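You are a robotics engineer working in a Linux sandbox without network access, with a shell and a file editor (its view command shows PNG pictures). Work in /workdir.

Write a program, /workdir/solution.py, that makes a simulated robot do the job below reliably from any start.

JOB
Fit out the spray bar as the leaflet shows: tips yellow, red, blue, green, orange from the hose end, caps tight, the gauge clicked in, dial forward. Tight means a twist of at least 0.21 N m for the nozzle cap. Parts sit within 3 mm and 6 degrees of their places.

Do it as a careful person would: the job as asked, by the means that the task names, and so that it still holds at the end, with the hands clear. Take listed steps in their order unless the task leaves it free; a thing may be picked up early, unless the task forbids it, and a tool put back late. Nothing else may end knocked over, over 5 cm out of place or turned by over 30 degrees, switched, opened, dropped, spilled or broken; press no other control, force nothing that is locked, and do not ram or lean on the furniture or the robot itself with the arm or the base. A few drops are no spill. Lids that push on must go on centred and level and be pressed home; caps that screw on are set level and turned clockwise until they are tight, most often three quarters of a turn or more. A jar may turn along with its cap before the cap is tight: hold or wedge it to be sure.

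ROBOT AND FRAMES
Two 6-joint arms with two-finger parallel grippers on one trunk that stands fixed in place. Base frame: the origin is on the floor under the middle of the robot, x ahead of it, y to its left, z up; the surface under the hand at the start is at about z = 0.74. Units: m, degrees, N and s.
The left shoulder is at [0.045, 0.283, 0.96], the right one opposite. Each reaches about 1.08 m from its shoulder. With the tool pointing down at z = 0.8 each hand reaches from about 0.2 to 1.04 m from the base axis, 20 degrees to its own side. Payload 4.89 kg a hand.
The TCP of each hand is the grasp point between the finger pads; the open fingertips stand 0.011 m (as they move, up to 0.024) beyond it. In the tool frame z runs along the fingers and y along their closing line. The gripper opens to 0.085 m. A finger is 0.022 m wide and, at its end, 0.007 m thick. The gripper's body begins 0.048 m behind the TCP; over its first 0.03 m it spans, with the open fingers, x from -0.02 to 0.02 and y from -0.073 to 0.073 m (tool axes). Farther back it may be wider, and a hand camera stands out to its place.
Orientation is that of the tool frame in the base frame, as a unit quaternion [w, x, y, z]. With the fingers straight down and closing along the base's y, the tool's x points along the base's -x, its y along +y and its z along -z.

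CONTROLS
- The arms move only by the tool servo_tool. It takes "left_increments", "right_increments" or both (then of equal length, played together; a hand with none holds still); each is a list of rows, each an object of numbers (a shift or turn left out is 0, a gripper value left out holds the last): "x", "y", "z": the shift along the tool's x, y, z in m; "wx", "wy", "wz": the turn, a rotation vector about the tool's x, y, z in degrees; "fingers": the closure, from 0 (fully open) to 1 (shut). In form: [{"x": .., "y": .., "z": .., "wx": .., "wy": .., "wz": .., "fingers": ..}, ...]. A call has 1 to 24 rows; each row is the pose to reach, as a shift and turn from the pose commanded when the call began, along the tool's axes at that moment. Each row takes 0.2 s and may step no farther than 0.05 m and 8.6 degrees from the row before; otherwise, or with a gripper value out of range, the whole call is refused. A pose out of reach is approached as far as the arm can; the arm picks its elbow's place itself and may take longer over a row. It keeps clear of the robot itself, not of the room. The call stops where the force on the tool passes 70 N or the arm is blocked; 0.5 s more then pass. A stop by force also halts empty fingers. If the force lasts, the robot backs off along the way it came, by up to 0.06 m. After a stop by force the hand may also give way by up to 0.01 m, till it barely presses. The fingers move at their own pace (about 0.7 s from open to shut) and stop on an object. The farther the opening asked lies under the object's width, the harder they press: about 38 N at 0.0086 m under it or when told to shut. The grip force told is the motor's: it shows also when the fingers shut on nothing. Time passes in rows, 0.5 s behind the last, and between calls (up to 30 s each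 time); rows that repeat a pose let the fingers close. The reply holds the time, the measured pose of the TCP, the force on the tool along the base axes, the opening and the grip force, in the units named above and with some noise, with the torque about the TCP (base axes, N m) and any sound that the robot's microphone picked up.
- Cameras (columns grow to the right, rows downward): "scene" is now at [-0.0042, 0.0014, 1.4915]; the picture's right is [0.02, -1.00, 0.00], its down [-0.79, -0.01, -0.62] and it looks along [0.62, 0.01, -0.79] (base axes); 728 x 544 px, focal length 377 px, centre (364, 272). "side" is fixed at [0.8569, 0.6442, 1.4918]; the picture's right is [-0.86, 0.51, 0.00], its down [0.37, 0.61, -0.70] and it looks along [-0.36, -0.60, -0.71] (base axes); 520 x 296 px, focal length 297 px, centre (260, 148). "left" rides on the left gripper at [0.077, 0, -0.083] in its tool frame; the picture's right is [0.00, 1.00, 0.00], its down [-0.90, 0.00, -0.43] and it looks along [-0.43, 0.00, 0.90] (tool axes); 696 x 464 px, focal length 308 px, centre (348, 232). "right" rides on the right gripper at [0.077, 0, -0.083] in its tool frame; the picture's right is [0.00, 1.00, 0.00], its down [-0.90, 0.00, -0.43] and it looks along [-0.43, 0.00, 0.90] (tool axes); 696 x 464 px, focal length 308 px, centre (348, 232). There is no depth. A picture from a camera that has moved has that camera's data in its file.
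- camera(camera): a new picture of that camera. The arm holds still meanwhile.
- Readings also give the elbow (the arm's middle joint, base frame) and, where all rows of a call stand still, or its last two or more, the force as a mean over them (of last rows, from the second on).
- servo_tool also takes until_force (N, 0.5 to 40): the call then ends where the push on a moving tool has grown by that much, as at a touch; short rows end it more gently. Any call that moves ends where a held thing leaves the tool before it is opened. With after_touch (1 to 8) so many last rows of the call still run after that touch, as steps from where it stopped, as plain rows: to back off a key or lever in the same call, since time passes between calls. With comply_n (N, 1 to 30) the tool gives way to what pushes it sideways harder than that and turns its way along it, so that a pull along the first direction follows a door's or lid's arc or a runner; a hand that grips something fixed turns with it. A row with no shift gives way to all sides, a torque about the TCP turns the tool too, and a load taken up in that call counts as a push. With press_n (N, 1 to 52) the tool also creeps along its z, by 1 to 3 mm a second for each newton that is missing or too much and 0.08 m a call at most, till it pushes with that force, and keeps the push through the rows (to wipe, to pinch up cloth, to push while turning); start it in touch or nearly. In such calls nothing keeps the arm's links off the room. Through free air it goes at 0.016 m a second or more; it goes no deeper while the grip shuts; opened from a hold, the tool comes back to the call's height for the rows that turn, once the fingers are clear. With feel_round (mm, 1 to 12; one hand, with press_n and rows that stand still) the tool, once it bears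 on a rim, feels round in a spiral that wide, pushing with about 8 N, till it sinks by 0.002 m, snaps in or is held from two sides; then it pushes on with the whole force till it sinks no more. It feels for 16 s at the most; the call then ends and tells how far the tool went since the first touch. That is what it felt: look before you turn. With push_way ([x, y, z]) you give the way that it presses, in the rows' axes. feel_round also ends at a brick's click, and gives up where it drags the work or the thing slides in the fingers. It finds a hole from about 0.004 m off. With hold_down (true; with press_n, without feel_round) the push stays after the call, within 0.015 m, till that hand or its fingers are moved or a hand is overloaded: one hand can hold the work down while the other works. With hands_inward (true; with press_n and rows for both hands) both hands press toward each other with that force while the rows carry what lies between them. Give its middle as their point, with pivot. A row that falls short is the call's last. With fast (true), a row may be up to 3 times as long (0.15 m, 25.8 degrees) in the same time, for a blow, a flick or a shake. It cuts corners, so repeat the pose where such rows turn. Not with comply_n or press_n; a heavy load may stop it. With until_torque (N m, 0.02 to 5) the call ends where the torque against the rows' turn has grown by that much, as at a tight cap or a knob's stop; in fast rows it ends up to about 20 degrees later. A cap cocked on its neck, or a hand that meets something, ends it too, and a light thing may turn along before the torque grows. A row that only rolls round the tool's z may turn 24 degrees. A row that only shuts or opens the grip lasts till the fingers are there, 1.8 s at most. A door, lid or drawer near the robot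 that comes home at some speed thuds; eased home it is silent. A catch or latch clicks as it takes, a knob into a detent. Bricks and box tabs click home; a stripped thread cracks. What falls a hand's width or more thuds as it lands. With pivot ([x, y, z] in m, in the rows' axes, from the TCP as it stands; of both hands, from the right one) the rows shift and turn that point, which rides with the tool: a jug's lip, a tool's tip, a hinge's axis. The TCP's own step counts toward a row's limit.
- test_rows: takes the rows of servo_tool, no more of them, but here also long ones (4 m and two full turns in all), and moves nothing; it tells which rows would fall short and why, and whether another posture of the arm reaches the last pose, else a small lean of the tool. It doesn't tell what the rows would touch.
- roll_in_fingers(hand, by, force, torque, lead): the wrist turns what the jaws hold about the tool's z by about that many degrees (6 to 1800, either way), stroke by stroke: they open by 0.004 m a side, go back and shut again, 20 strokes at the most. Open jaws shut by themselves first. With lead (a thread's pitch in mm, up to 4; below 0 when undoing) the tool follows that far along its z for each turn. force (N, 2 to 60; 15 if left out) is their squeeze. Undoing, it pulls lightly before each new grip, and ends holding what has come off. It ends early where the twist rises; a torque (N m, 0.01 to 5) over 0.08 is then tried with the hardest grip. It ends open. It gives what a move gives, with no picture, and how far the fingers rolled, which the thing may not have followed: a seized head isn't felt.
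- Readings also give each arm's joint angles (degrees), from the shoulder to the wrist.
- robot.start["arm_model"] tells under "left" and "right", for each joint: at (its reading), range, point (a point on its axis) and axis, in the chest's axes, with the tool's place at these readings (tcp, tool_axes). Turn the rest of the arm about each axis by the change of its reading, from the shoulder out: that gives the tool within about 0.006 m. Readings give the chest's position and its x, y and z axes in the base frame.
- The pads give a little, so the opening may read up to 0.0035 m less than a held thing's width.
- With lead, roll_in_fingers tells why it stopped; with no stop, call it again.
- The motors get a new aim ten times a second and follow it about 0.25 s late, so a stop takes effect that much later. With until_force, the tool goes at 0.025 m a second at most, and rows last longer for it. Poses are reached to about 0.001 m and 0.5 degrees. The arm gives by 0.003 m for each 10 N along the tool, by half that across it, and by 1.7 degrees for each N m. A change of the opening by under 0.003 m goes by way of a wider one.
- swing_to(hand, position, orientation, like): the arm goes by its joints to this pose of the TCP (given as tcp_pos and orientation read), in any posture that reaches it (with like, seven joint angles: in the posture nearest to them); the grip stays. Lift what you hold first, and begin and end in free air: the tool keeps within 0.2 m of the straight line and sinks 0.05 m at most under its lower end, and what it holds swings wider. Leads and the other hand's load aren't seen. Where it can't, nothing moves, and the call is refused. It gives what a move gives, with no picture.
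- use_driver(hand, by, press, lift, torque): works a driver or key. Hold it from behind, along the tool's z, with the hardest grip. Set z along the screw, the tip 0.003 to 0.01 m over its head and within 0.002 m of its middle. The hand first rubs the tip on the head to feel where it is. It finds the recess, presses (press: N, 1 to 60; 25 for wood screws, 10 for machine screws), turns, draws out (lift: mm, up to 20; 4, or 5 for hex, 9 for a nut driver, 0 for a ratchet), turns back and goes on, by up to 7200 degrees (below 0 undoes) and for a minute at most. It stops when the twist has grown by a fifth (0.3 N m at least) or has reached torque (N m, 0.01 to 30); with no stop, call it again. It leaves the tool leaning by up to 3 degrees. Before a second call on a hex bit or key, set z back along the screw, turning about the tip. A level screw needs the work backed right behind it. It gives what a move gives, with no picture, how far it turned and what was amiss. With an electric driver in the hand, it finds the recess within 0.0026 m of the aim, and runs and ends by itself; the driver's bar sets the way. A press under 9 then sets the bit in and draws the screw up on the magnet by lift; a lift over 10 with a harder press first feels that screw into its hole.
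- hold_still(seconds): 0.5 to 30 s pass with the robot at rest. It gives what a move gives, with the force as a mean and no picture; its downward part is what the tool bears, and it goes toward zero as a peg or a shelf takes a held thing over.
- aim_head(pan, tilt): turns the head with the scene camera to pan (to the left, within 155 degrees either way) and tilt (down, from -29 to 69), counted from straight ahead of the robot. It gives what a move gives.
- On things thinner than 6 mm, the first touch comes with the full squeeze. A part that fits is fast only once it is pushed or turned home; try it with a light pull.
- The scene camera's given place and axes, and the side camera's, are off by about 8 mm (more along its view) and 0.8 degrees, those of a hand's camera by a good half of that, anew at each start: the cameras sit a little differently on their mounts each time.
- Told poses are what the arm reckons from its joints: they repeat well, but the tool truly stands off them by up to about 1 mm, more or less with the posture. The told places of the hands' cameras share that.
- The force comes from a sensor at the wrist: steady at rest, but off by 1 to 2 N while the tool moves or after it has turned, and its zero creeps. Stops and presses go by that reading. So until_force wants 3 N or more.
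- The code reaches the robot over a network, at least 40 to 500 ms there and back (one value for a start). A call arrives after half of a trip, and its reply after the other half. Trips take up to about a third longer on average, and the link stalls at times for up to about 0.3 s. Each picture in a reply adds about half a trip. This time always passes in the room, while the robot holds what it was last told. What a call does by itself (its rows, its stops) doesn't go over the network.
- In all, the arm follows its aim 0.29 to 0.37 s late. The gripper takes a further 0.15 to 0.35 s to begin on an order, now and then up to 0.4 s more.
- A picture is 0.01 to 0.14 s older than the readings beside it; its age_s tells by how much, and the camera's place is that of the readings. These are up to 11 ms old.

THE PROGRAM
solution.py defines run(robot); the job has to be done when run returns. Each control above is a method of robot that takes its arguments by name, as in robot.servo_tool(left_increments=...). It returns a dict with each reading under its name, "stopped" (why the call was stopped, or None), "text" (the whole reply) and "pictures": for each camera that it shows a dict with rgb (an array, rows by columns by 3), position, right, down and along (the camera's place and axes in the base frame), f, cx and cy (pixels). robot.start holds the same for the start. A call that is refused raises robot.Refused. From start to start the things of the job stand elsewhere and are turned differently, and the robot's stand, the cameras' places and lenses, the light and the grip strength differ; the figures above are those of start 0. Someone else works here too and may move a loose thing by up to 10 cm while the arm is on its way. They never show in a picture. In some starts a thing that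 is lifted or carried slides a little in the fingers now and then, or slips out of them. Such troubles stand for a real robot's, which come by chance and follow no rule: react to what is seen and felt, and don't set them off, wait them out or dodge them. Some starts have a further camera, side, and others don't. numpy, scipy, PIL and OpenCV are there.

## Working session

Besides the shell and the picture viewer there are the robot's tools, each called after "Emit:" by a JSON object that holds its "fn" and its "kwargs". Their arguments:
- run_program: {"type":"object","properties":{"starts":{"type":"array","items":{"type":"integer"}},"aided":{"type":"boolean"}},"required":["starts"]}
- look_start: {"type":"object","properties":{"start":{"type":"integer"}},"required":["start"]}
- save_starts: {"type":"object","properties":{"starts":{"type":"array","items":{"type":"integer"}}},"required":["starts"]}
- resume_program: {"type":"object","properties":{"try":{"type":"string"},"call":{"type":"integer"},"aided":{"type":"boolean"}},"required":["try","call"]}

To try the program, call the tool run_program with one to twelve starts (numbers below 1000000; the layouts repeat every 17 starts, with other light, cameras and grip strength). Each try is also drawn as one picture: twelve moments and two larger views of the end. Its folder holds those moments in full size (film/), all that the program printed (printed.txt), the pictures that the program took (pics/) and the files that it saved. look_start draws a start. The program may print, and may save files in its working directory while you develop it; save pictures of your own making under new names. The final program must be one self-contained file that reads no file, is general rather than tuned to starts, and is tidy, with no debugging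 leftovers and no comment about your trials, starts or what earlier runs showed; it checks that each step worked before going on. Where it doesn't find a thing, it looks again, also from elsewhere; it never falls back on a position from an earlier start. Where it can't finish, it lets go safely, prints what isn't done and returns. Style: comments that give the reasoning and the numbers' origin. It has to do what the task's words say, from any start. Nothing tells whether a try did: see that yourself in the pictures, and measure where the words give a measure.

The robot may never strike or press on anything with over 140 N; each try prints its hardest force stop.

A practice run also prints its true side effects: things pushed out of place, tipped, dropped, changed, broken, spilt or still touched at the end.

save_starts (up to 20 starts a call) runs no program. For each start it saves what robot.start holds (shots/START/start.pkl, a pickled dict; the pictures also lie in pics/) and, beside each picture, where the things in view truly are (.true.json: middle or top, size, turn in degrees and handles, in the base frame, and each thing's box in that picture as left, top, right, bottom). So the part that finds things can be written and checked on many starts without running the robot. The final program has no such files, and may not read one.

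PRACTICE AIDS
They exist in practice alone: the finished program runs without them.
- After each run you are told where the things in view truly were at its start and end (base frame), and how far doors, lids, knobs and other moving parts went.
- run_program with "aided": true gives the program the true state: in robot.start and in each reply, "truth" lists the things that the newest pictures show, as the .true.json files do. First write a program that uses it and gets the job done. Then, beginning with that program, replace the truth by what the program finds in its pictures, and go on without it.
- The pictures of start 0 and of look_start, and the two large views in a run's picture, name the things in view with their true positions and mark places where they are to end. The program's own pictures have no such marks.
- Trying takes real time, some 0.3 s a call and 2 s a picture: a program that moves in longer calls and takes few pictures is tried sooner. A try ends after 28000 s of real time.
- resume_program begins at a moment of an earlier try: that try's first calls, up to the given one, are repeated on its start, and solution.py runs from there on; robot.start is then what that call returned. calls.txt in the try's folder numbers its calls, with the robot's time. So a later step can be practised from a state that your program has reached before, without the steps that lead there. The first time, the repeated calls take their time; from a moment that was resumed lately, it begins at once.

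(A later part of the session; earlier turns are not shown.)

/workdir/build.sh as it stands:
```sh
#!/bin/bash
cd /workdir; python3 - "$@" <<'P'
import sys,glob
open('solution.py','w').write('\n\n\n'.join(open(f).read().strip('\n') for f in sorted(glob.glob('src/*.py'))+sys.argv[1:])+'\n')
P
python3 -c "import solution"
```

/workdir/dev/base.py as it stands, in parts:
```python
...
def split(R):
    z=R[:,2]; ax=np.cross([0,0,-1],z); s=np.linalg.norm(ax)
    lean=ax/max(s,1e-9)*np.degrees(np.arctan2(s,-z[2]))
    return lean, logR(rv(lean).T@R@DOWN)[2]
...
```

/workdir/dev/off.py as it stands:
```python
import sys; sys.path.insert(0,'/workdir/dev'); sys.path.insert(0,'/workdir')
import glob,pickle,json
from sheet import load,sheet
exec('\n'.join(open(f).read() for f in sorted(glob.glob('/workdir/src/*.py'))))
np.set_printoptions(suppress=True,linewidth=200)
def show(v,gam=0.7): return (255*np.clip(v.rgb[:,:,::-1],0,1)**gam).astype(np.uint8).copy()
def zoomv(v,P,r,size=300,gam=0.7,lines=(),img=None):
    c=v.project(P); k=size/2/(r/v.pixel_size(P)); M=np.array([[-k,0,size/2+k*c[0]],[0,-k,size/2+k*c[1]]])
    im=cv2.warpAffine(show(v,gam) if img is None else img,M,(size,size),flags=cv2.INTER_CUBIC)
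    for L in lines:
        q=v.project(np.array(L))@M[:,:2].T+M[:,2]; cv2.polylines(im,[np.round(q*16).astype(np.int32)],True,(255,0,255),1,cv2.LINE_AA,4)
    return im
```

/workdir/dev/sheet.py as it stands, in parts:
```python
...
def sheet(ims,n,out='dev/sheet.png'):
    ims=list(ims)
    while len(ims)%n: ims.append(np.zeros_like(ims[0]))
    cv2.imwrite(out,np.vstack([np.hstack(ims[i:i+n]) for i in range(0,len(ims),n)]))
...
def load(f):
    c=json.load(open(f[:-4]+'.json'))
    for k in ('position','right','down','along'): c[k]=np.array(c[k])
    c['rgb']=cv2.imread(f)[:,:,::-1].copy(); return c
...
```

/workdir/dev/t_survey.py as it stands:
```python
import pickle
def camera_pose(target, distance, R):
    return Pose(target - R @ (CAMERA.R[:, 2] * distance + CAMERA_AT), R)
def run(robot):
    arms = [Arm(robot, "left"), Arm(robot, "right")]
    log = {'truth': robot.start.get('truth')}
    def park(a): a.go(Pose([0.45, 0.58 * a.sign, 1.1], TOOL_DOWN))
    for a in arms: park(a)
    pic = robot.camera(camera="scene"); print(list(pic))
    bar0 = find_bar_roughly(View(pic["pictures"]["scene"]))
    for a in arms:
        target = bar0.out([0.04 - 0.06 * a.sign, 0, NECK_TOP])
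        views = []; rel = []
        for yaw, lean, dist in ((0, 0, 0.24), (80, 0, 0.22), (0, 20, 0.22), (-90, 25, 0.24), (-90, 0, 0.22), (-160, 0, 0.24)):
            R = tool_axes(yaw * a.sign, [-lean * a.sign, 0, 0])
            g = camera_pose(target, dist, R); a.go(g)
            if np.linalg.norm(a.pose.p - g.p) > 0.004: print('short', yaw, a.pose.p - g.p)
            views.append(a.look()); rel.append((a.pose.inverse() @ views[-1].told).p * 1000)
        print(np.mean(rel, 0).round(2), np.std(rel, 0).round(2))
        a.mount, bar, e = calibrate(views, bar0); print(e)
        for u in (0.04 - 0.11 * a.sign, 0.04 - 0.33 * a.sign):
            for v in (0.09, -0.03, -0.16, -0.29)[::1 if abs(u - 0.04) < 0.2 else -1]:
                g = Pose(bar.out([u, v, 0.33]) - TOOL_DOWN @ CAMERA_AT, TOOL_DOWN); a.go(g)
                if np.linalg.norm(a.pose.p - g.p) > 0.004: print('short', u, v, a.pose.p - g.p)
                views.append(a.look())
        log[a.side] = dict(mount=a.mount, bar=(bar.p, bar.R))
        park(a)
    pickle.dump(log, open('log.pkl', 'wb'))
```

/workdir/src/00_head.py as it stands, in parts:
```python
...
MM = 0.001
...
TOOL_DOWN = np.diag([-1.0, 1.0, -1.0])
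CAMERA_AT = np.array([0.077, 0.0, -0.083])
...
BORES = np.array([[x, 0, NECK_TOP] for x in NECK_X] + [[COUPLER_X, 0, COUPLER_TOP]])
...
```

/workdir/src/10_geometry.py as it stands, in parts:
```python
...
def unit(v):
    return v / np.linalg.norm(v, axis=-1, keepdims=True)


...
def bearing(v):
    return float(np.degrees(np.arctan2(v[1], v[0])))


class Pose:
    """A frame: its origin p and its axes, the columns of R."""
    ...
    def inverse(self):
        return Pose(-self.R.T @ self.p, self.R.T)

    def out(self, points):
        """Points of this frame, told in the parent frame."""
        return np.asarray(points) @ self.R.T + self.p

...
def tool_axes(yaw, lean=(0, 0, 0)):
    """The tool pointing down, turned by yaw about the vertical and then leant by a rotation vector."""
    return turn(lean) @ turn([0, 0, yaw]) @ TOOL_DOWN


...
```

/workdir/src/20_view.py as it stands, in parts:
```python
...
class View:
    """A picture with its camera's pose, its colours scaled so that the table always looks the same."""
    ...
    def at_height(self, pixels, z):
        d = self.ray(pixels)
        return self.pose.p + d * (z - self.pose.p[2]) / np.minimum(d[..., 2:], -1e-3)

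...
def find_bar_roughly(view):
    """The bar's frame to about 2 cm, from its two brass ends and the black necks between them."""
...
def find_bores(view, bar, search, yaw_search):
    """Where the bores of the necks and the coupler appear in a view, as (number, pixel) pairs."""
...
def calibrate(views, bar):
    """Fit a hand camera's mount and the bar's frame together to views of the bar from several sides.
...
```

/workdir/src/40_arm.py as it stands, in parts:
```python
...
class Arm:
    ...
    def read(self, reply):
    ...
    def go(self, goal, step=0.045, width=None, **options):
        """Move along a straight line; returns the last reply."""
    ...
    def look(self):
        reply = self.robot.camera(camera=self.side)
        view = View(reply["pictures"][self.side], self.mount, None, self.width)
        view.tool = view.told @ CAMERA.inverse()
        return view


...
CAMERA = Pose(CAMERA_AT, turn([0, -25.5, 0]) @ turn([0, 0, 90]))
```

Emit:
{"fn": "run_program", "kwargs": {"starts": [0], "aided": true}}

```text
start 0: the program ran to its end; ended at 58 s after 61 calls; force stops 0; side effects: none; picture: runs/007_start0/film.png
truly, at the start (base frame, m): nozzle strainer middle [0.583, 0.309, 0.754], turned 94.0 degrees; yellow nozzle tip middle [0.573, -0.071, 0.748], turned -87.0 degrees; nozzle strainer middle [0.569, 0.246, 0.754], turned 96.0 degrees; red nozzle tip middle [0.443, -0.077, 0.751], turned -127.0 degrees; nozzle strainer middle [0.512, 0.391, 0.754], turned 52.0 degrees; blue nozzle tip middle [0.781, -0.034, 0.748], turned 124.0 degrees; nozzle strainer middle [0.423, 0.08, 0.754], turned -33.0 degrees; green nozzle tip middle [0.547, -0.317, 0.751], turned -73.0 degrees; nozzle strainer middle [0.724, -0.206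, 0.754], turned 116.0 degrees; orange nozzle tip middle [0.676, -0.416, 0.751], turned 54.0 degrees; nozzle cap middle [0.506, 0.006, 0.749], turned -78.0 degrees; nozzle cap middle [0.712, 0.369, 0.749], turned 126.0 degrees; nozzle cap middle [0.747, 0.063, 0.749], turned 129.0 degrees; nozzle cap middle [0.457, -0.28, 0.749], turned 80.0 degrees; nozzle cap middle [0.744, -0.055, 0.749], turned -165.0 degrees; pressure gauge middle [0.615, -0.303, 0.776], turned 101.0 degrees
truly, at the end (base frame, m): nozzle strainer middle [0.583, 0.309, 0.754], turned 94.0 degrees; yellow nozzle tip middle [0.573, -0.071, 0.748], turned -87.0 degrees; nozzle strainer middle [0.569, 0.246, 0.754], turned 96.0 degrees; red nozzle tip middle [0.443, -0.077, 0.751], turned -127.0 degrees; nozzle strainer middle [0.512, 0.391, 0.754], turned 52.0 degrees; blue nozzle tip middle [0.781, -0.034, 0.748], turned 124.0 degrees; nozzle strainer middle [0.423, 0.08, 0.754], turned -33.0 degrees; green nozzle tip middle [0.547, -0.317, 0.751], turned -73.0 degrees; nozzle strainer middle [0.724, -0.206, 0.754], turned 116.0 degrees; orange nozzle tip middle [0.676, -0.416, 0.751], turned 54.0 degrees; nozzle cap middle [0.506, 0.006, 0.749], turned -78.0 degrees; nozzle cap middle [0.712, 0.369, 0.749], turned 126.0 degrees; nozzle cap middle [0.747, 0.063, 0.749], turned 129.0 degrees; nozzle cap middle [0.457, -0.28, 0.749], turned 80.0 degrees; nozzle cap middle [0.744, -0.055, 0.749], turned -165.0 degrees; pressure gauge middle [0.615, -0.303, 0.776], turned 101.0 degrees
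[0.55, 0.2, 1.0] 0 [ 0.55  0.69 -0.66] [-0.1  -0.03 -0.02] [ 0.61  0.83 -0.8 ] [-0.02 -0.   -0.03]
[0.55, 0.2, 1.0] 0 [ 0.35  0.74 -0.64] [-0.02  0.03 -0.02] [ 0.38  0.83 -0.62] [-0.02  0.01 -0.02]
[0.55, 0.2, 1.0] 90 [ 0.54  1.05 -0.77] [0.02 0.   0.06] [ 0.56  1.05 -0.77] [ 0.01 -0.01  0.06]
[0.55, 0.2, 1.0] -90 [ 0.29  0.7  -0.72] [0.03 0.   0.07] [ 0.29  0.73 -0.56] [-0.1   0.    0.07]
[0.55, 0.2, 1.0] -170 [ 0.24  0.67 -0.89] [-0.11 -0.08  0.05] [ 0.27  0.65 -0.89] [-0.11 -0.08  0.02]
[0.55, 0.2, 1.0] 0 [ 0.46  0.84 -0.94] [-0.09  0.    0.07] [ 0.46  0.83 -0.84] [-0.1 -0.   0.1]
[0.55, 0.2, 0.95] 0 [ 0.19  0.7  -0.72] [-0.09 -0.02  0.02] [ 0.23  0.6  -0.69] [0.02 0.07 0.02]
[0.55, 0.2, 0.9] 0 [ 0.32  0.67 -0.75] [-0.03  0.    0.02] [ 0.35  0.74 -0.73] [-0.04 -0.01  0.12]
[0.6, 0.2, 0.9] 0 [ 0.31  0.64 -0.47] [-0.06 -0.03  0.02] [ 0.32  0.75 -0.46] [-0.06  0.01  0.02]
[0.7, 0.2, 0.9] 0 [ 0.28  0.67 -0.99] [-0.04 -0.12  0.02] [ 0.22  0.57 -0.76] [-0.06  0.01  0.04]
[0.7, 0.1, 0.9] 0 [ 0.33  0.73 -0.79] [-0.09  0.05  0.01] [ 0.37  0.91 -0.66] [-0.06  0.02  0.12]
[0.7, -0.1, 0.9] 0 [ 0.48  0.84 -1.1 ] [-0.11 -0.05 -0.07] [ 0.4   0.83 -0.96] [-0.09 -0.07 -0.05]
```

```bash
cd /workdir
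python3 - <<'E'
s=open('/workdir/dev/t_survey.py').read()
s=s.replace("        log[a.side]","""        for t in log['truth']:
            if (t['tilt'] or 'gauge' in t['name']) and (t['centre'][1] > 0) == (a.sign > 0):
                c = np.array(t['centre']); c[2] = 0.87
                a.go(Pose(c + [0, 0, 0.05], TOOL_DOWN))
                for yaw, off in ((-90 * a.sign, 1), (-90 * a.sign, 0), (0, 0)):
                    R = tool_axes(yaw); a.go(Pose(c - R[:, 0] * 0.077 * off, R)); a.look()
        log[a.side]""")
s=s.replace("TOOL_DOWN @ CAMERA_AT, TOOL_DOWN); a.go(g)","TOOL_DOWN @ CAMERA_AT, TOOL_DOWN); d = (g.p - a.shoulder) * [1, 1, 0]; g.p -= unit(d) * max(0, np.linalg.norm(d) - 0.86); a.go(g)")
s=s.replace("; print(list(pic))","").replace("print(np.mean(rel, 0).round(2), np.std(rel, 0).round(2))","").replace("; print(e)","").replace("import pickle","import pickle\nnp.set_printoptions(suppress=True,linewidth=200)")
open('/workdir/dev/t_survey.py','w').write(s)
s=open('/workdir/src/20_view.py').read()
s='\n'.join(l for l in s.split('\n') if 'DEBUG' not in l and 'x0 = x' not in l)
open('/workdir/src/20_view.py','w').write(s)
E
./build.sh dev/t_survey.py
```

```text
(no output)
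```

Emit:
{"fn": "run_program", "kwargs": {"starts": [19,3,21,5,6,8,9,10,11,12,13,16], "aided": true}}

```text
start 19: the program ran to its end; ended at 111 s after 68 calls; force stops 0; side effects: none; picture: runs/008_start19/film.png
truly, at the start (base frame, m): nozzle strainer middle [0.546, 0.032, 0.754], turned 126.0 degrees; yellow nozzle tip middle [0.751, -0.135, 0.751], turned 36.0 degrees; nozzle strainer middle [0.671, 0.1, 0.754], turned -127.0 degrees; red nozzle tip middle [0.561, -0.125, 0.751], turned 84.0 degrees; nozzle strainer middle [0.682, 0.395, 0.754], turned -67.0 degrees; blue nozzle tip middle [0.835, -0.101, 0.751], turned 162.0 degrees; nozzle strainer middle [0.801, 0.266, 0.754], turned -31.0 degrees; green nozzle tip middle [0.854, -0.16, 0.751], turned 106.0 degrees; nozzle strainer middle [0.814, -0.027, 0.754], turned 114.0 degrees; orange nozzle tip middle [0.608, -0.244, 0.751], turned 147.0 degrees; nozzle cap middle [0.765, 0.374, 0.749], turned -123.0 degrees; nozzle cap middle [0.819, 0.209, 0.749], turned 33.0 degrees; nozzle cap middle [0.723, 0.441, 0.749], turned -98.0 degrees; nozzle cap middle [0.772, 0.144, 0.749], turned 97.0 degrees; nozzle cap middle [0.829, 0.104, 0.749], turned -77.0 degrees; pressure gauge middle [0.763, 0.037, 0.754], turned -177.0 degrees
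truly, at the end (base frame, m): nozzle strainer middle [0.546, 0.032, 0.754], turned 126.0 degrees; yellow nozzle tip middle [0.751, -0.135, 0.751], turned 36.0 degrees; nozzle strainer middle [0.671, 0.1, 0.754], turned -127.0 degrees; red nozzle tip middle [0.561, -0.125, 0.751], turned 84.0 degrees; nozzle strainer middle [0.682, 0.395, 0.754], turned -67.0 degrees; blue nozzle tip middle [0.835, -0.101, 0.751], turned 162.0 degrees; nozzle strainer middle [0.801, 0.266, 0.754], turned -31.0 degrees; green nozzle tip middle [0.854, -0.16, 0.751], turned 106.0 degrees; nozzle strainer middle [0.814, -0.027, 0.754], turned 114.0 degrees; orange nozzle tip middle [0.608, -0.244, 0.751], turned 147.0 degrees; nozzle cap middle [0.765, 0.374, 0.749], turned -123.0 degrees; nozzle cap middle [0.819, 0.209, 0.749], turned 33.0 degrees; nozzle cap middle [0.723, 0.441, 0.749], turned -98.0 degrees; nozzle cap middle [0.772, 0.144, 0.749], turned 97.0 degrees; nozzle cap middle [0.829, 0.104, 0.749], turned -77.0 degrees; pressure gauge middle [0.763, 0.037, 0.754], turned -177.0 degrees

start 3: the program ran to its end; ended at 105 s after 75 calls; force stops 0; side effects: none; picture: runs/008_start3/film.png
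truly, at the start (base frame, m): nozzle strainer middle [0.672, 0.189, 0.754], turned 81.0 degrees; yellow nozzle tip middle [0.673, -0.076, 0.751], turned -32.0 degrees; nozzle strainer middle [0.833, 0.112, 0.754], turned 5.0 degrees; red nozzle tip middle [0.558, 0.077, 0.751], turned 121.0 degrees; nozzle strainer middle [0.758, 0.485, 0.754], turned -134.0 degrees; blue nozzle tip middle [0.555, -0.015, 0.751], turned 18.0 degrees; nozzle strainer middle [0.785, -0.139, 0.754], turned -84.0 degrees; green nozzle tip middle [0.684, 0.05, 0.756], turned 125.0 degrees; nozzle strainer middle [0.79, 0.002, 0.747], turned 79.0 degrees; orange nozzle tip middle [0.566, -0.175, 0.751], turned 124.0 degrees; nozzle cap middle [0.513, 0.123, 0.749], turned -93.0 degrees; nozzle cap middle [0.458, 0.204, 0.749], turned -100.0 degrees; nozzle cap middle [0.734, 0.366, 0.749], turned 97.0 degrees; nozzle cap middle [0.513, -0.226, 0.749], turned 2.0 degrees; nozzle cap middle [0.911, -0.212, 0.749], turned 106.0 degrees; pressure gauge middle [0.794, -0.316, 0.776], turned -19.0 degrees
truly, at the end (base frame, m): nozzle strainer middle [0.672, 0.189, 0.754], turned 81.0 degrees; yellow nozzle tip middle [0.673, -0.076, 0.751], turned -32.0 degrees; nozzle strainer middle [0.833, 0.112, 0.754], turned 5.0 degrees; red nozzle tip middle [0.558, 0.077, 0.751], turned 121.0 degrees; nozzle strainer middle [0.758, 0.485, 0.754], turned -134.0 degrees; blue nozzle tip middle [0.555, -0.015, 0.751], turned 18.0 degrees; nozzle strainer middle [0.785, -0.139, 0.754], turned -84.0 degrees; green nozzle tip middle [0.684, 0.05, 0.756], turned 125.0 degrees; nozzle strainer middle [0.79, 0.002, 0.747], turned 79.0 degrees; orange nozzle tip middle [0.566, -0.175, 0.751], turned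 124.0 degrees; nozzle cap middle [0.513, 0.123, 0.749], turned -93.0 degrees; nozzle cap middle [0.458, 0.204, 0.749], turned -100.0 degrees; nozzle cap middle [0.734, 0.366, 0.749], turned 97.0 degrees; nozzle cap middle [0.513, -0.226, 0.749], turned 2.0 degrees; nozzle cap middle [0.911, -0.212, 0.749], turned 106.0 degrees; pressure gauge middle [0.794, -0.316, 0.776], turned -19.0 degrees

start 21: the program ran to its end; ended at 131 s after 82 calls; force stops 0; side effects: none; picture: runs/008_start21/film.png
truly, at the start (base frame, m): nozzle strainer middle [0.648, 0.084, 0.747], turned -98.0 degrees; yellow nozzle tip middle [0.665, -0.029, 0.751], turned -45.0 degrees; nozzle strainer middle [0.798, 0.11, 0.754], turned 110.0 degrees; red nozzle tip middle [0.809, 0.28, 0.751], turned 155.0 degrees; nozzle strainer middle [0.776, 0.102, 0.747], turned 72.0 degrees; blue nozzle tip middle [0.8, -0.193, 0.751], turned -144.0 degrees; nozzle strainer middle [0.612, 0.349, 0.754], turned 24.0 degrees; green nozzle tip middle [0.764, 0.001, 0.751], turned -104.0 degrees; nozzle strainer middle [0.764, 0.277, 0.754], turned 94.0 degrees; orange nozzle tip middle [0.781, -0.06, 0.751], turned -35.0 degrees; nozzle cap middle [0.796, 0.496, 0.749], turned 1.0 degrees; nozzle cap middle [0.942, 0.277, 0.749], turned 177.0 degrees; nozzle cap middle [0.827, 0.156, 0.749], turned -176.0 degrees; nozzle cap middle [0.833, 0.035, 0.749], turned -54.0 degrees; nozzle cap middle [0.529, -0.096, 0.749], turned -177.0 degrees; pressure gauge middle [0.848, -0.05, 0.776], turned 89.0 degrees
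truly, at the end (base frame, m): nozzle strainer middle [0.648, 0.084, 0.747], turned -98.0 degrees; yellow nozzle tip middle [0.665, -0.029, 0.751], turned -45.0 degrees; nozzle strainer middle [0.798, 0.11, 0.754], turned 110.0 degrees; red nozzle tip middle [0.809, 0.28, 0.751], turned 155.0 degrees; nozzle strainer middle [0.776, 0.102, 0.747], turned 72.0 degrees; blue nozzle tip middle [0.8, -0.193, 0.751], turned -144.0 degrees; nozzle strainer middle [0.612, 0.349, 0.754], turned 24.0 degrees; green nozzle tip middle [0.764, 0.001, 0.751], turned -104.0 degrees; nozzle strainer middle [0.764, 0.277, 0.754], turned 94.0 degrees; orange nozzle tip middle [0.781, -0.06, 0.751], turned -35.0 degrees; nozzle cap middle [0.796, 0.496, 0.749], turned 1.0 degrees; nozzle cap middle [0.942, 0.277, 0.749], turned 177.0 degrees; nozzle cap middle [0.827, 0.156, 0.749], turned -176.0 degrees; nozzle cap middle [0.833, 0.035, 0.749], turned -54.0 degrees; nozzle cap middle [0.529, -0.096, 0.749], turned -177.0 degrees; pressure gauge middle [0.848, -0.05, 0.776], turned 89.0 degrees

start 5: the program ran to its end; ended at 108 s after 75 calls; force stops 0; side effects: none; picture: runs/008_start5/film.png
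truly, at the start (base frame, m): nozzle strainer middle [0.511, 0.252, 0.754], turned -143.0 degrees; yellow nozzle tip middle [0.476, -0.002, 0.751], turned -178.0 degrees; nozzle strainer middle [0.486, 0.213, 0.754], turned 131.0 degrees; red nozzle tip middle [0.804, 0.182, 0.751], turned 87.0 degrees; nozzle strainer middle [0.732, -0.062, 0.754], turned -39.0 degrees; blue nozzle tip middle [0.712, -0.111, 0.75], turned 102.0 degrees; nozzle strainer middle [0.707, 0.167, 0.754], turned 153.0 degrees; green nozzle tip middle [0.4, -0.089, 0.751], turned 148.0 degrees; nozzle strainer middle [0.631, 0.398, 0.754], turned 34.0 degrees; orange nozzle tip middle [0.492, -0.055, 0.751], turned -99.0 degrees; nozzle cap middle [0.682, 0.294, 0.749], turned -133.0 degrees; nozzle cap middle [0.924, 0.257, 0.749], turned -10.0 degrees; nozzle cap middle [0.466, 0.102, 0.749], turned 4.0 degrees; nozzle cap middle [0.383, -0.059, 0.749], turned -115.0 degrees; nozzle cap middle [0.684, -0.24, 0.749], turned 143.0 degrees; pressure gauge middle [0.594, -0.272, 0.776], turned -151.0 degrees
truly, at the end (base frame, m): nozzle strainer middle [0.511, 0.252, 0.754], turned -143.0 degrees; yellow nozzle tip middle [0.476, -0.002, 0.751], turned -178.0 degrees; nozzle strainer middle [0.486, 0.213, 0.754], turned 131.0 degrees; red nozzle tip middle [0.804, 0.182, 0.751], turned 87.0 degrees; nozzle strainer middle [0.732, -0.062, 0.754], turned -39.0 degrees; blue nozzle tip middle [0.712, -0.111, 0.75], turned 102.0 degrees; nozzle strainer middle [0.707, 0.167, 0.754], turned 153.0 degrees; green nozzle tip middle [0.4, -0.089, 0.751], turned 148.0 degrees; nozzle strainer middle [0.631, 0.398, 0.754], turned 34.0 degrees; orange nozzle tip middle [0.492, -0.055, 0.751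], turned -99.0 degrees; nozzle cap middle [0.682, 0.294, 0.749], turned -133.0 degrees; nozzle cap middle [0.924, 0.257, 0.749], turned -10.0 degrees; nozzle cap middle [0.466, 0.102, 0.749], turned 4.0 degrees; nozzle cap middle [0.383, -0.059, 0.749], turned -115.0 degrees; nozzle cap middle [0.684, -0.24, 0.749], turned 143.0 degrees; pressure gauge middle [0.594, -0.272, 0.776], turned -151.0 degrees

start 6: the program crashed; ended at 22 s after 15 calls; force stops 0; side effects: none; picture: runs/008_start6/film.png
truly, at the start (base frame, m): nozzle strainer middle [0.474, 0.287, 0.754], turned -86.0 degrees; yellow nozzle tip middle [0.633, -0.102, 0.768], turned 131.0 degrees; nozzle strainer middle [0.699, 0.11, 0.754], turned -111.0 degrees; red nozzle tip middle [0.663, 0.162, 0.751], turned 178.0 degrees; nozzle strainer middle [0.539, 0.386, 0.754], turned -101.0 degrees; blue nozzle tip middle [0.67, 0.224, 0.748], turned -45.0 degrees; nozzle strainer middle [0.44, 0.103, 0.754], turned -90.0 degrees; green nozzle tip middle [0.419, 0.018, 0.751], turned 23.0 degrees; nozzle strainer middle [0.561, 0.133, 0.754], turned -108.0 degrees; orange nozzle tip middle [0.505, -0.147, 0.751], turned 24.0 degrees; nozzle cap middle [0.555, 0.56, 0.749], turned -147.0 degrees; nozzle cap middle [0.715, 0.531, 0.749], turned -129.0 degrees; nozzle cap middle [0.806, 0.406, 0.749], turned -134.0 degrees; nozzle cap middle [0.733, -0.147, 0.749], turned 17.0 degrees; nozzle cap middle [0.634, -0.114, 0.749], turned -102.0 degrees; pressure gauge middle [0.717, 0.016, 0.776], turned 146.0 degrees
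truly, at the end (base frame, m): nozzle strainer middle [0.474, 0.287, 0.754], turned -86.0 degrees; yellow nozzle tip middle [0.633, -0.102, 0.768], turned 131.0 degrees; nozzle strainer middle [0.699, 0.11, 0.754], turned -111.0 degrees; red nozzle tip middle [0.663, 0.162, 0.751], turned 178.0 degrees; nozzle strainer middle [0.539, 0.386, 0.754], turned -101.0 degrees; blue nozzle tip middle [0.67, 0.224, 0.748], turned -45.0 degrees; nozzle strainer middle [0.44, 0.103, 0.754], turned -90.0 degrees; green nozzle tip middle [0.419, 0.018, 0.751], turned 23.0 degrees; nozzle strainer middle [0.561, 0.133, 0.754], turned -108.0 degrees; orange nozzle tip middle [0.505, -0.147, 0.751], turned 24.0 degrees; nozzle cap middle [0.555, 0.56, 0.749], turned -147.0 degrees; nozzle cap middle [0.715, 0.531, 0.749], turned -129.0 degrees; nozzle cap middle [0.806, 0.406, 0.749], turned -134.0 degrees; nozzle cap middle [0.733, -0.147, 0.749], turned 17.0 degrees; nozzle cap middle [0.634, -0.114, 0.749], turned -102.0 degrees; pressure gauge middle [0.717, 0.016, 0.776], turned 146.0 degrees
Traceback (most recent call last):
  File "solution.py", line 389, in run
    a.mount, bar, e = calibrate(views, bar0)
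    ^^^^^^^^^^^^^^^
TypeError: cannot unpack non-iterable NoneType object

start 8: the program ran to its end; ended at 106 s after 75 calls; force stops 0; side effects: none; picture: runs/008_start8/film.png
truly, at the start (base frame, m): nozzle strainer middle [0.568, 0.213, 0.754], turned -174.0 degrees; yellow nozzle tip middle [0.768, -0.169, 0.751], turned 94.0 degrees; nozzle strainer middle [0.675, 0.176, 0.754], turned -90.0 degrees; red nozzle tip middle [0.797, 0.248, 0.751], turned 15.0 degrees; nozzle strainer middle [0.561, 0.045, 0.754], turned 39.0 degrees; blue nozzle tip middle [0.506, -0.081, 0.748], turned 69.0 degrees; nozzle strainer middle [0.819, 0.116, 0.754], turned 7.0 degrees; green nozzle tip middle [0.688, -0.025, 0.756], turned -40.0 degrees; nozzle strainer middle [0.59, 0.331, 0.754], turned 150.0 degrees; orange nozzle tip middle [0.55, -0.241, 0.751], turned 120.0 degrees; nozzle cap middle [0.746, 0.345, 0.749], turned -43.0 degrees; nozzle cap middle [0.722, 0.264, 0.749], turned 85.0 degrees; nozzle cap middle [0.849, 0.365, 0.749], turned 48.0 degrees; nozzle cap middle [0.712, -0.255, 0.749], turned -40.0 degrees; nozzle cap middle [0.798, -0.071, 0.749], turned -102.0 degrees; pressure gauge middle [0.812, -0.315, 0.776], turned -11.0 degrees
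truly, at the end (base frame, m): nozzle strainer middle [0.568, 0.213, 0.754], turned -174.0 degrees; yellow nozzle tip middle [0.768, -0.169, 0.751], turned 94.0 degrees; nozzle strainer middle [0.675, 0.176, 0.754], turned -90.0 degrees; red nozzle tip middle [0.797, 0.248, 0.751], turned 15.0 degrees; nozzle strainer middle [0.561, 0.045, 0.754], turned 39.0 degrees; blue nozzle tip middle [0.506, -0.081, 0.748], turned 69.0 degrees; nozzle strainer middle [0.819, 0.116, 0.754], turned 7.0 degrees; green nozzle tip middle [0.688, -0.025, 0.756], turned -40.0 degrees; nozzle strainer middle [0.59, 0.331, 0.754], turned 150.0 degrees; orange nozzle tip middle [0.55, -0.241, 0.751], turned 120.0 degrees; nozzle cap middle [0.746, 0.345, 0.749], turned -43.0 degrees; nozzle cap middle [0.722, 0.264, 0.749], turned 85.0 degrees; nozzle cap middle [0.849, 0.365, 0.749], turned 48.0 degrees; nozzle cap middle [0.712, -0.255, 0.749], turned -40.0 degrees; nozzle cap middle [0.798, -0.071, 0.749], turned -102.0 degrees; pressure gauge middle [0.812, -0.315, 0.776], turned -11.0 degrees

start 9: the program ran to its end; ended at 96 s after 68 calls; force stops 0; side effects: none; picture: runs/008_start9/film.png
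truly, at the start (base frame, m): nozzle strainer middle [0.639, 0.34, 0.754], turned 168.0 degrees; yellow nozzle tip middle [0.541, 0.086, 0.751], turned 7.0 degrees; nozzle strainer middle [0.667, 0.087, 0.754], turned 36.0 degrees; red nozzle tip middle [0.535, -0.094, 0.751], turned -32.0 degrees; nozzle strainer middle [0.844, 0.144, 0.754], turned -23.0 degrees; blue nozzle tip middle [0.655, -0.319, 0.751], turned 175.0 degrees; nozzle strainer middle [0.81, 0.094, 0.754], turned 20.0 degrees; green nozzle tip middle [0.662, -0.185, 0.751], turned -24.0 degrees; nozzle strainer middle [0.553, -0.006, 0.754], turned -60.0 degrees; orange nozzle tip middle [0.641, -0.111, 0.751], turned -140.0 degrees; nozzle cap middle [0.462, 0.105, 0.749], turned -86.0 degrees; nozzle cap middle [0.731, 0.338, 0.749], turned -70.0 degrees; nozzle cap middle [0.805, 0.331, 0.749], turned -33.0 degrees; nozzle cap middle [0.847, -0.296, 0.749], turned -30.0 degrees; nozzle cap middle [0.812, 0.007, 0.749], turned -26.0 degrees; pressure gauge middle [0.828, -0.135, 0.776], turned -114.0 degrees
truly, at the end (base frame, m): nozzle strainer middle [0.639, 0.34, 0.754], turned 168.0 degrees; nozzle strainer middle [0.667, 0.087, 0.754], turned 36.0 degrees; red nozzle tip middle [0.535, -0.094, 0.751], turned -32.0 degrees; nozzle strainer middle [0.844, 0.144, 0.754], turned -23.0 degrees; blue nozzle tip middle [0.655, -0.319, 0.751], turned 175.0 degrees; nozzle strainer middle [0.81, 0.094, 0.754], turned 20.0 degrees; green nozzle tip middle [0.662, -0.185, 0.751], turned -24.0 degrees; orange nozzle tip middle [0.641, -0.111, 0.751], turned -140.0 degrees; nozzle cap middle [0.462, 0.105, 0.749], turned -86.0 degrees; nozzle cap middle [0.731, 0.338, 0.749], turned -70.0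 degrees; nozzle cap middle [0.805, 0.331, 0.749], turned -33.0 degrees; nozzle cap middle [0.847, -0.296, 0.749], turned -30.0 degrees; nozzle cap middle [0.812, 0.007, 0.749], turned -26.0 degrees; pressure gauge middle [0.828, -0.135, 0.776], turned -114.0 degrees

start 10: the program ran to its end; ended at 111 s after 75 calls; force stops 0; side effects: none; picture: runs/008_start10/film.png
truly, at the start (base frame, m): nozzle strainer middle [0.605, -0.177, 0.754], turned -60.0 degrees; yellow nozzle tip middle [0.721, -0.136, 0.751], turned 134.0 degrees; nozzle strainer middle [0.764, -0.13, 0.754], turned -60.0 degrees; red nozzle tip middle [0.613, -0.329, 0.751], turned -111.0 degrees; nozzle strainer middle [0.477, -0.366, 0.754], turned 9.0 degrees; blue nozzle tip middle [0.498, -0.432, 0.751], turned -101.0 degrees; nozzle strainer middle [0.602, -0.087, 0.747], turned -31.0 degrees; green nozzle tip middle [0.475, -0.175, 0.751], turned -133.0 degrees; nozzle strainer middle [0.74, -0.061, 0.754], turned 140.0 degrees; orange nozzle tip middle [0.736, -0.477, 0.751], turned -50.0 degrees; nozzle cap middle [0.619, 0.088, 0.749], turned -107.0 degrees; nozzle cap middle [0.492, -0.152, 0.749], turned -23.0 degrees; nozzle cap middle [0.46, -0.049, 0.749], turned 101.0 degrees; nozzle cap middle [0.819, -0.615, 0.749], turned 22.0 degrees; nozzle cap middle [0.573, -0.601, 0.749], turned -126.0 degrees; pressure gauge middle [0.793, -0.397, 0.776], turned -26.0 degrees
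truly, at the end (base frame, m): nozzle strainer middle [0.605, -0.177, 0.754], turned -60.0 degrees; yellow nozzle tip middle [0.721, -0.136, 0.751], turned 134.0 degrees; nozzle strainer middle [0.764, -0.13, 0.754], turned -60.0 degrees; red nozzle tip middle [0.613, -0.329, 0.751], turned -111.0 degrees; nozzle strainer middle [0.477, -0.366, 0.754], turned 9.0 degrees; blue nozzle tip middle [0.498, -0.432, 0.751], turned -101.0 degrees; nozzle strainer middle [0.602, -0.087, 0.747], turned -31.0 degrees; green nozzle tip middle [0.475, -0.175, 0.751], turned -133.0 degrees; nozzle strainer middle [0.74, -0.061, 0.754], turned 140.0 degrees; orange nozzle tip middle [0.736, -0.477, 0.751], turned -50.0 degrees; nozzle cap middle [0.619, 0.088, 0.749], turned -107.0 degrees; nozzle cap middle [0.492, -0.152, 0.749], turned -23.0 degrees; nozzle cap middle [0.46, -0.049, 0.749], turned 101.0 degrees; nozzle cap middle [0.819, -0.615, 0.749], turned 22.0 degrees; nozzle cap middle [0.573, -0.601, 0.749], turned -126.0 degrees; pressure gauge middle [0.793, -0.397, 0.776], turned -26.0 degrees

start 11: the program ran to its end; ended at 112 s after 75 calls; force stops 0; side effects: none; picture: runs/008_start11/film.png
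truly, at the start (base frame, m): nozzle strainer middle [0.803, 0.176, 0.754], turned -116.0 degrees; yellow nozzle tip middle [0.599, 0.164, 0.751], turned -34.0 degrees; nozzle strainer middle [0.588, 0.504, 0.754], turned -176.0 degrees; red nozzle tip middle [0.467, -0.04, 0.751], turned 54.0 degrees; nozzle strainer middle [0.615, 0.304, 0.754], turned 92.0 degrees; blue nozzle tip middle [0.737, 0.243, 0.751], turned 48.0 degrees; nozzle strainer middle [0.747, 0.01, 0.754], turned 27.0 degrees; green nozzle tip middle [0.517, 0.318, 0.751], turned 133.0 degrees; nozzle strainer middle [0.685, 0.36, 0.754], turned -32.0 degrees; orange nozzle tip middle [0.588, -0.033, 0.763], turned 93.0 degrees; nozzle cap middle [0.695, 0.467, 0.749], turned -64.0 degrees; nozzle cap middle [0.816, 0.528, 0.749], turned -12.0 degrees; nozzle cap middle [0.793, 0.277, 0.749], turned 175.0 degrees; nozzle cap middle [0.638, -0.17, 0.749], turned 99.0 degrees; nozzle cap middle [0.542, -0.172, 0.749], turned -31.0 degrees; pressure gauge middle [0.547, -0.236, 0.776], turned 14.0 degrees
truly, at the end (base frame, m): nozzle strainer middle [0.803, 0.176, 0.754], turned -116.0 degrees; yellow nozzle tip middle [0.599, 0.164, 0.751], turned -34.0 degrees; nozzle strainer middle [0.588, 0.504, 0.754], turned -176.0 degrees; red nozzle tip middle [0.467, -0.04, 0.751], turned 54.0 degrees; nozzle strainer middle [0.615, 0.304, 0.754], turned 92.0 degrees; nozzle strainer middle [0.747, 0.01, 0.754], turned 27.0 degrees; green nozzle tip middle [0.517, 0.318, 0.751], turned 133.0 degrees; nozzle strainer middle [0.685, 0.36, 0.754], turned -32.0 degrees; orange nozzle tip middle [0.588, -0.033, 0.763], turned 93.0 degrees; nozzle cap middle [0.695, 0.467, 0.749], turned -64.0 degrees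; nozzle cap middle [0.816, 0.528, 0.749], turned -12.0 degrees; nozzle cap middle [0.793, 0.277, 0.749], turned 175.0 degrees; nozzle cap middle [0.638, -0.17, 0.749], turned 99.0 degrees; nozzle cap middle [0.542, -0.172, 0.749], turned -31.0 degrees; pressure gauge middle [0.547, -0.236, 0.776], turned 14.0 degrees

start 12: the program crashed; ended at 24 s after 15 calls; force stops 0; side effects: none; picture: runs/008_start12/film.png
truly, at the start (base frame, m): nozzle strainer middle [0.712, 0.204, 0.754], turned -61.0 degrees; yellow nozzle tip middle [0.734, -0.184, 0.751], turned -107.0 degrees; nozzle strainer middle [0.68, 0.272, 0.754], turned 176.0 degrees; red nozzle tip middle [0.718, 0.003, 0.751], turned -49.0 degrees; nozzle strainer middle [0.626, -0.201, 0.754], turned -112.0 degrees; blue nozzle tip middle [0.723, -0.288, 0.751], turned 75.0 degrees; nozzle strainer middle [0.562, 0.046, 0.754], turned -79.0 degrees; green nozzle tip middle [0.776, -0.132, 0.751], turned 152.0 degrees; nozzle strainer middle [0.7, 0.163, 0.754], turned -94.0 degrees; orange nozzle tip middle [0.539, -0.326, 0.751], turned -40.0 degrees; nozzle cap middle [0.785, 0.231, 0.749], turned 133.0 degrees; nozzle cap middle [0.796, 0.029, 0.749], turned -169.0 degrees; nozzle cap middle [0.756, -0.087, 0.749], turned 9.0 degrees; nozzle cap middle [0.755, -0.216, 0.749], turned -53.0 degrees; nozzle cap middle [0.417, -0.157, 0.749], turned 81.0 degrees; pressure gauge middle [0.555, -0.407, 0.776], turned 57.0 degrees
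truly, at the end (base frame, m): nozzle strainer middle [0.712, 0.204, 0.754], turned -61.0 degrees; yellow nozzle tip middle [0.734, -0.184, 0.751], turned -107.0 degrees; nozzle strainer middle [0.68, 0.272, 0.754], turned 176.0 degrees; red nozzle tip middle [0.718, 0.003, 0.751], turned -49.0 degrees; nozzle strainer middle [0.626, -0.201, 0.754], turned -112.0 degrees; blue nozzle tip middle [0.723, -0.288, 0.751], turned 75.0 degrees; nozzle strainer middle [0.562, 0.046, 0.754], turned -79.0 degrees; green nozzle tip middle [0.776, -0.132, 0.751], turned 152.0 degrees; nozzle strainer middle [0.7, 0.163, 0.754], turned -94.0 degrees; orange nozzle tip middle [0.539, -0.326, 0.751], turned -40.0 degrees; nozzle cap middle [0.785, 0.231, 0.749], turned 133.0 degrees; nozzle cap middle [0.796, 0.029, 0.749], turned -169.0 degrees; nozzle cap middle [0.756, -0.087, 0.749], turned 9.0 degrees; nozzle cap middle [0.755, -0.216, 0.749], turned -53.0 degrees; nozzle cap middle [0.417, -0.157, 0.749], turned 81.0 degrees; pressure gauge middle [0.555, -0.407, 0.776], turned 57.0 degrees
short 0 [-0.00391167  0.00030302 -0.00232047]
Traceback (most recent call last):
  File "solution.py", line 389, in run
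    a.mount, bar, e = calibrate(views, bar0)
    ^^^^^^^^^^^^^^^
TypeError: cannot unpack non-iterable NoneType object

start 13: the program ran to its end; ended at 110 s after 75 calls; force stops 0; side effects: none; picture: runs/008_start13/film.png
truly, at the start (base frame, m): nozzle strainer middle [0.422, 0.283, 0.754], turned -175.0 degrees; yellow nozzle tip middle [0.437, -0.069, 0.751], turned -177.0 degrees; nozzle strainer middle [0.479, 0.404, 0.754], turned -90.0 degrees; red nozzle tip middle [0.573, 0.12, 0.751], turned -72.0 degrees; nozzle strainer middle [0.581, 0.529, 0.754], turned 98.0 degrees; blue nozzle tip middle [0.681, 0.047, 0.748], turned 103.0 degrees; nozzle strainer middle [0.462, 0.106, 0.754], turned 36.0 degrees; green nozzle tip middle [0.426, 0.318, 0.751], turned 10.0 degrees; nozzle strainer middle [0.753, 0.04, 0.754], turned -54.0 degrees; orange nozzle tip middle [0.511, -0.24, 0.751], turned -164.0 degrees; nozzle cap middle [0.545, 0.399, 0.749], turned 152.0 degrees; nozzle cap middle [0.715, 0.145, 0.749], turned -135.0 degrees; nozzle cap middle [0.656, 0.366, 0.749], turned 40.0 degrees; nozzle cap middle [0.619, -0.129, 0.749], turned -129.0 degrees; nozzle cap middle [0.453, -0.197, 0.749], turned -17.0 degrees; pressure gauge middle [0.744, -0.055, 0.776], turned -93.0 degrees
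truly, at the end (base frame, m): nozzle strainer middle [0.422, 0.283, 0.754], turned -175.0 degrees; yellow nozzle tip middle [0.437, -0.069, 0.751], turned -177.0 degrees; nozzle strainer middle [0.479, 0.404, 0.754], turned -90.0 degrees; red nozzle tip middle [0.573, 0.12, 0.751], turned -72.0 degrees; nozzle strainer middle [0.581, 0.529, 0.754], turned 98.0 degrees; blue nozzle tip middle [0.681, 0.047, 0.748], turned 103.0 degrees; nozzle strainer middle [0.462, 0.106, 0.754], turned 36.0 degrees; green nozzle tip middle [0.426, 0.318, 0.751], turned 10.0 degrees; nozzle strainer middle [0.753, 0.04, 0.754], turned -54.0 degrees; orange nozzle tip middle [0.511, -0.24, 0.751], turned -164.0 degrees; nozzle cap middle [0.545, 0.399, 0.749], turned 152.0 degrees; nozzle cap middle [0.715, 0.145, 0.749], turned -135.0 degrees; nozzle cap middle [0.656, 0.366, 0.749], turned 40.0 degrees; nozzle cap middle [0.619, -0.129, 0.749], turned -129.0 degrees; nozzle cap middle [0.453, -0.197, 0.749], turned -17.0 degrees; pressure gauge middle [0.744, -0.055, 0.776], turned -93.0 degrees
short 0 [-0.00232241 -0.00053632 -0.00372047]

start 16: the program ran to its end; ended at 119 s after 68 calls; force stops 0; side effects: none; picture: runs/008_start16/film.png
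truly, at the start (base frame, m): nozzle strainer middle [0.77, 0.035, 0.754], turned -169.0 degrees; yellow nozzle tip middle [0.583, -0.255, 0.751], turned 10.0 degrees; nozzle strainer middle [0.686, 0.035, 0.759], turned -155.0 degrees; red nozzle tip middle [0.672, 0.295, 0.751], turned -82.0 degrees; nozzle strainer middle [0.846, 0.324, 0.754], turned -156.0 degrees; blue nozzle tip middle [0.726, -0.423, 0.751], turned 49.0 degrees; nozzle strainer middle [0.68, 0.378, 0.754], turned 24.0 degrees; green nozzle tip middle [0.637, -0.343, 0.751], turned 179.0 degrees; nozzle strainer middle [0.631, 0.024, 0.754], turned 165.0 degrees; orange nozzle tip middle [0.82, -0.074, 0.751], turned 40.0 degrees; nozzle cap middle [0.526, 0.105, 0.749], turned -151.0 degrees; nozzle cap middle [0.518, 0.198, 0.749], turned 127.0 degrees; nozzle cap middle [0.779, 0.275, 0.749], turned 47.0 degrees; nozzle cap middle [0.811, -0.181, 0.749], turned 129.0 degrees; nozzle cap middle [0.807, -0.415, 0.749], turned -73.0 degrees; pressure gauge middle [0.764, -0.265, 0.776], turned 17.0 degrees
truly, at the end (base frame, m): nozzle strainer middle [0.77, 0.035, 0.754], turned -169.0 degrees; yellow nozzle tip middle [0.583, -0.255, 0.751], turned 10.0 degrees; nozzle strainer middle [0.686, 0.035, 0.759], turned -155.0 degrees; red nozzle tip middle [0.672, 0.295, 0.751], turned -82.0 degrees; nozzle strainer middle [0.846, 0.324, 0.754], turned -156.0 degrees; blue nozzle tip middle [0.726, -0.423, 0.751], turned 49.0 degrees; nozzle strainer middle [0.68, 0.378, 0.754], turned 24.0 degrees; green nozzle tip middle [0.637, -0.343, 0.751], turned 179.0 degrees; nozzle strainer middle [0.631, 0.024, 0.754], turned 165.0 degrees; orange nozzle tip middle [0.82, -0.074, 0.751],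 turned 40.0 degrees; nozzle cap middle [0.526, 0.105, 0.749], turned -151.0 degrees; nozzle cap middle [0.518, 0.198, 0.749], turned 127.0 degrees; nozzle cap middle [0.779, 0.275, 0.749], turned 47.0 degrees; nozzle cap middle [0.811, -0.181, 0.749], turned 129.0 degrees; nozzle cap middle [0.807, -0.415, 0.749], turned -73.0 degrees; pressure gauge middle [0.764, -0.265, 0.776], turned 17.0 degrees
```

```bash
cd /workdir
cat >> dev/off.py <<'E'
def dataset(d):
    log=pickle.load(open(d+'/log.pkl','rb')); sv=[];cl=[];ca=[]
    for side in ('left','right'):
        vs=[View(load(f),log[side]['mount'],width=0.0852) for f in sorted(glob.glob(f'{d}/pics/*{side}.png'))[1:]]
        for v in vs: v.tool=v.told@CAMERA.inverse(); v.side=side
        ca+=vs[:6]; sv+=vs[6:14]; cl+=vs[14:]
    return log,Pose(*log['left']['bar']),ca,sv,cl
DS=['runs/006_start0']+sorted(d[:-8] for d in glob.glob('runs/008_*/log.pkl'))
E
python3 - <<'E'
exec(open('/workdir/dev/off.py').read())
ims=[]
for d in DS[1:]:
    log,bar,ca,sv,cl=dataset(d); print(d,bar.p.round(4),round(bearing(bar.R[:,0]),1),((log['right']['bar'][0]-bar.p)*1000).round(1),((find_bar_roughly(View(load(sorted(glob.glob(d+'/pics/*scene.png'))[-1]))).p-bar.p)*1000).round())
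    T=[t for sg in (1,-1) for t in log['truth'] if (t['tilt'] or 'gauge' in t['name']) and (t['centre'][1]>0)==(sg>0)]
    for i,t in enumerate(T):
        if t['tilt'] or d[-2:] in ('13',): ims+=[zoomv(v,np.array(t['centre']),0.06,300) for v in cl[3*i:3*i+3:2]]
sheet(ims,6)
for s in (6,12):
    d=f'runs/008_start{s}'; bar=find_bar_roughly(View(load(sorted(glob.glob(d+'/pics/*scene.png'))[-1]))); print(bar.p,bearing(bar.R[:,0]))
    vs=[View(load(f),width=0.0852) for f in sorted(glob.glob(f'{d}/pics/*left.png'))[1:]]
    for sr in (27,45): print([[(i,((v.at_height(p,0.821)-bar.out(BORES[i]))[:2]*1000).round().tolist()) for i,p in find_bores(v,bar,sr*MM,5)][:2] for v in vs])
E
```

```text
runs/008_start10 [ 0.6649 -0.244   0.7396] -90.2 [-0.1 -0.5 -1.6] [-7.  4.  0.]
runs/008_start11 [0.6652 0.1545 0.7403] -90.0 [-0.3  0.4  0.8] [ 1. -5. -0.]
runs/008_start13 [0.6141 0.1551 0.7393] -89.9 [-0.3  1.4  0.4] [ -7. -20.   1.]
runs/008_start16 [0.714  0.0552 0.7392] -90.0 [0.7 0.  1.2] [ 4. -5.  1.]
runs/008_start19 [0.7151 0.1562 0.7401] -90.0 [-0.2 -0.8  0.1] [15. 19. -0.]
runs/008_start21 [0.7154 0.1033 0.74  ] -90.0 [-1.   1.2  0.2] [ -9. -16.  -0.]
runs/008_start3 [0.714  0.1054 0.7393] -89.9 [ 1.4 -0.4  1.5] [-20.   3.   1.]
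runs/008_start5 [0.6659 0.056  0.7394] -89.9 [-0.6 -1.1  0.7] [14. -7.  1.]
runs/008_start8 [0.7158 0.0542 0.7394] -90.0 [-1.7  1.1  1.2] [-3. 14.  1.]
runs/008_start9 [0.7159 0.0556 0.7394] -89.9 [-0.  -0.8 -0. ] [-2. 12.  1.]
[0.59275663 0.16467588 0.74      ] -92.60707517583377
[[], [(2, [20.0, -13.0])], [], [(0, [16.0, -10.0])], [(0, [17.0, -12.0]), (1, [20.0, -7.0])], [(0, [22.0, -16.0]), (1, [25.0, -11.0])]]Traceback (most recent call last):
  File "<stdin>", line 12, in <module>
  File "<string>", line 231, in find_bores
  File "<string>", line 153, in sample
cv2.error: OpenCV(4.12.0) /io/opencv/modules/imgproc/src/imgwarp.cpp:1713: error: (-215:Assertion failed) dst.cols < SHRT_MAX && dst.rows < SHRT_MAX && src.cols < SHRT_MAX && src.rows < SHRT_MAX in function 'remap'
```

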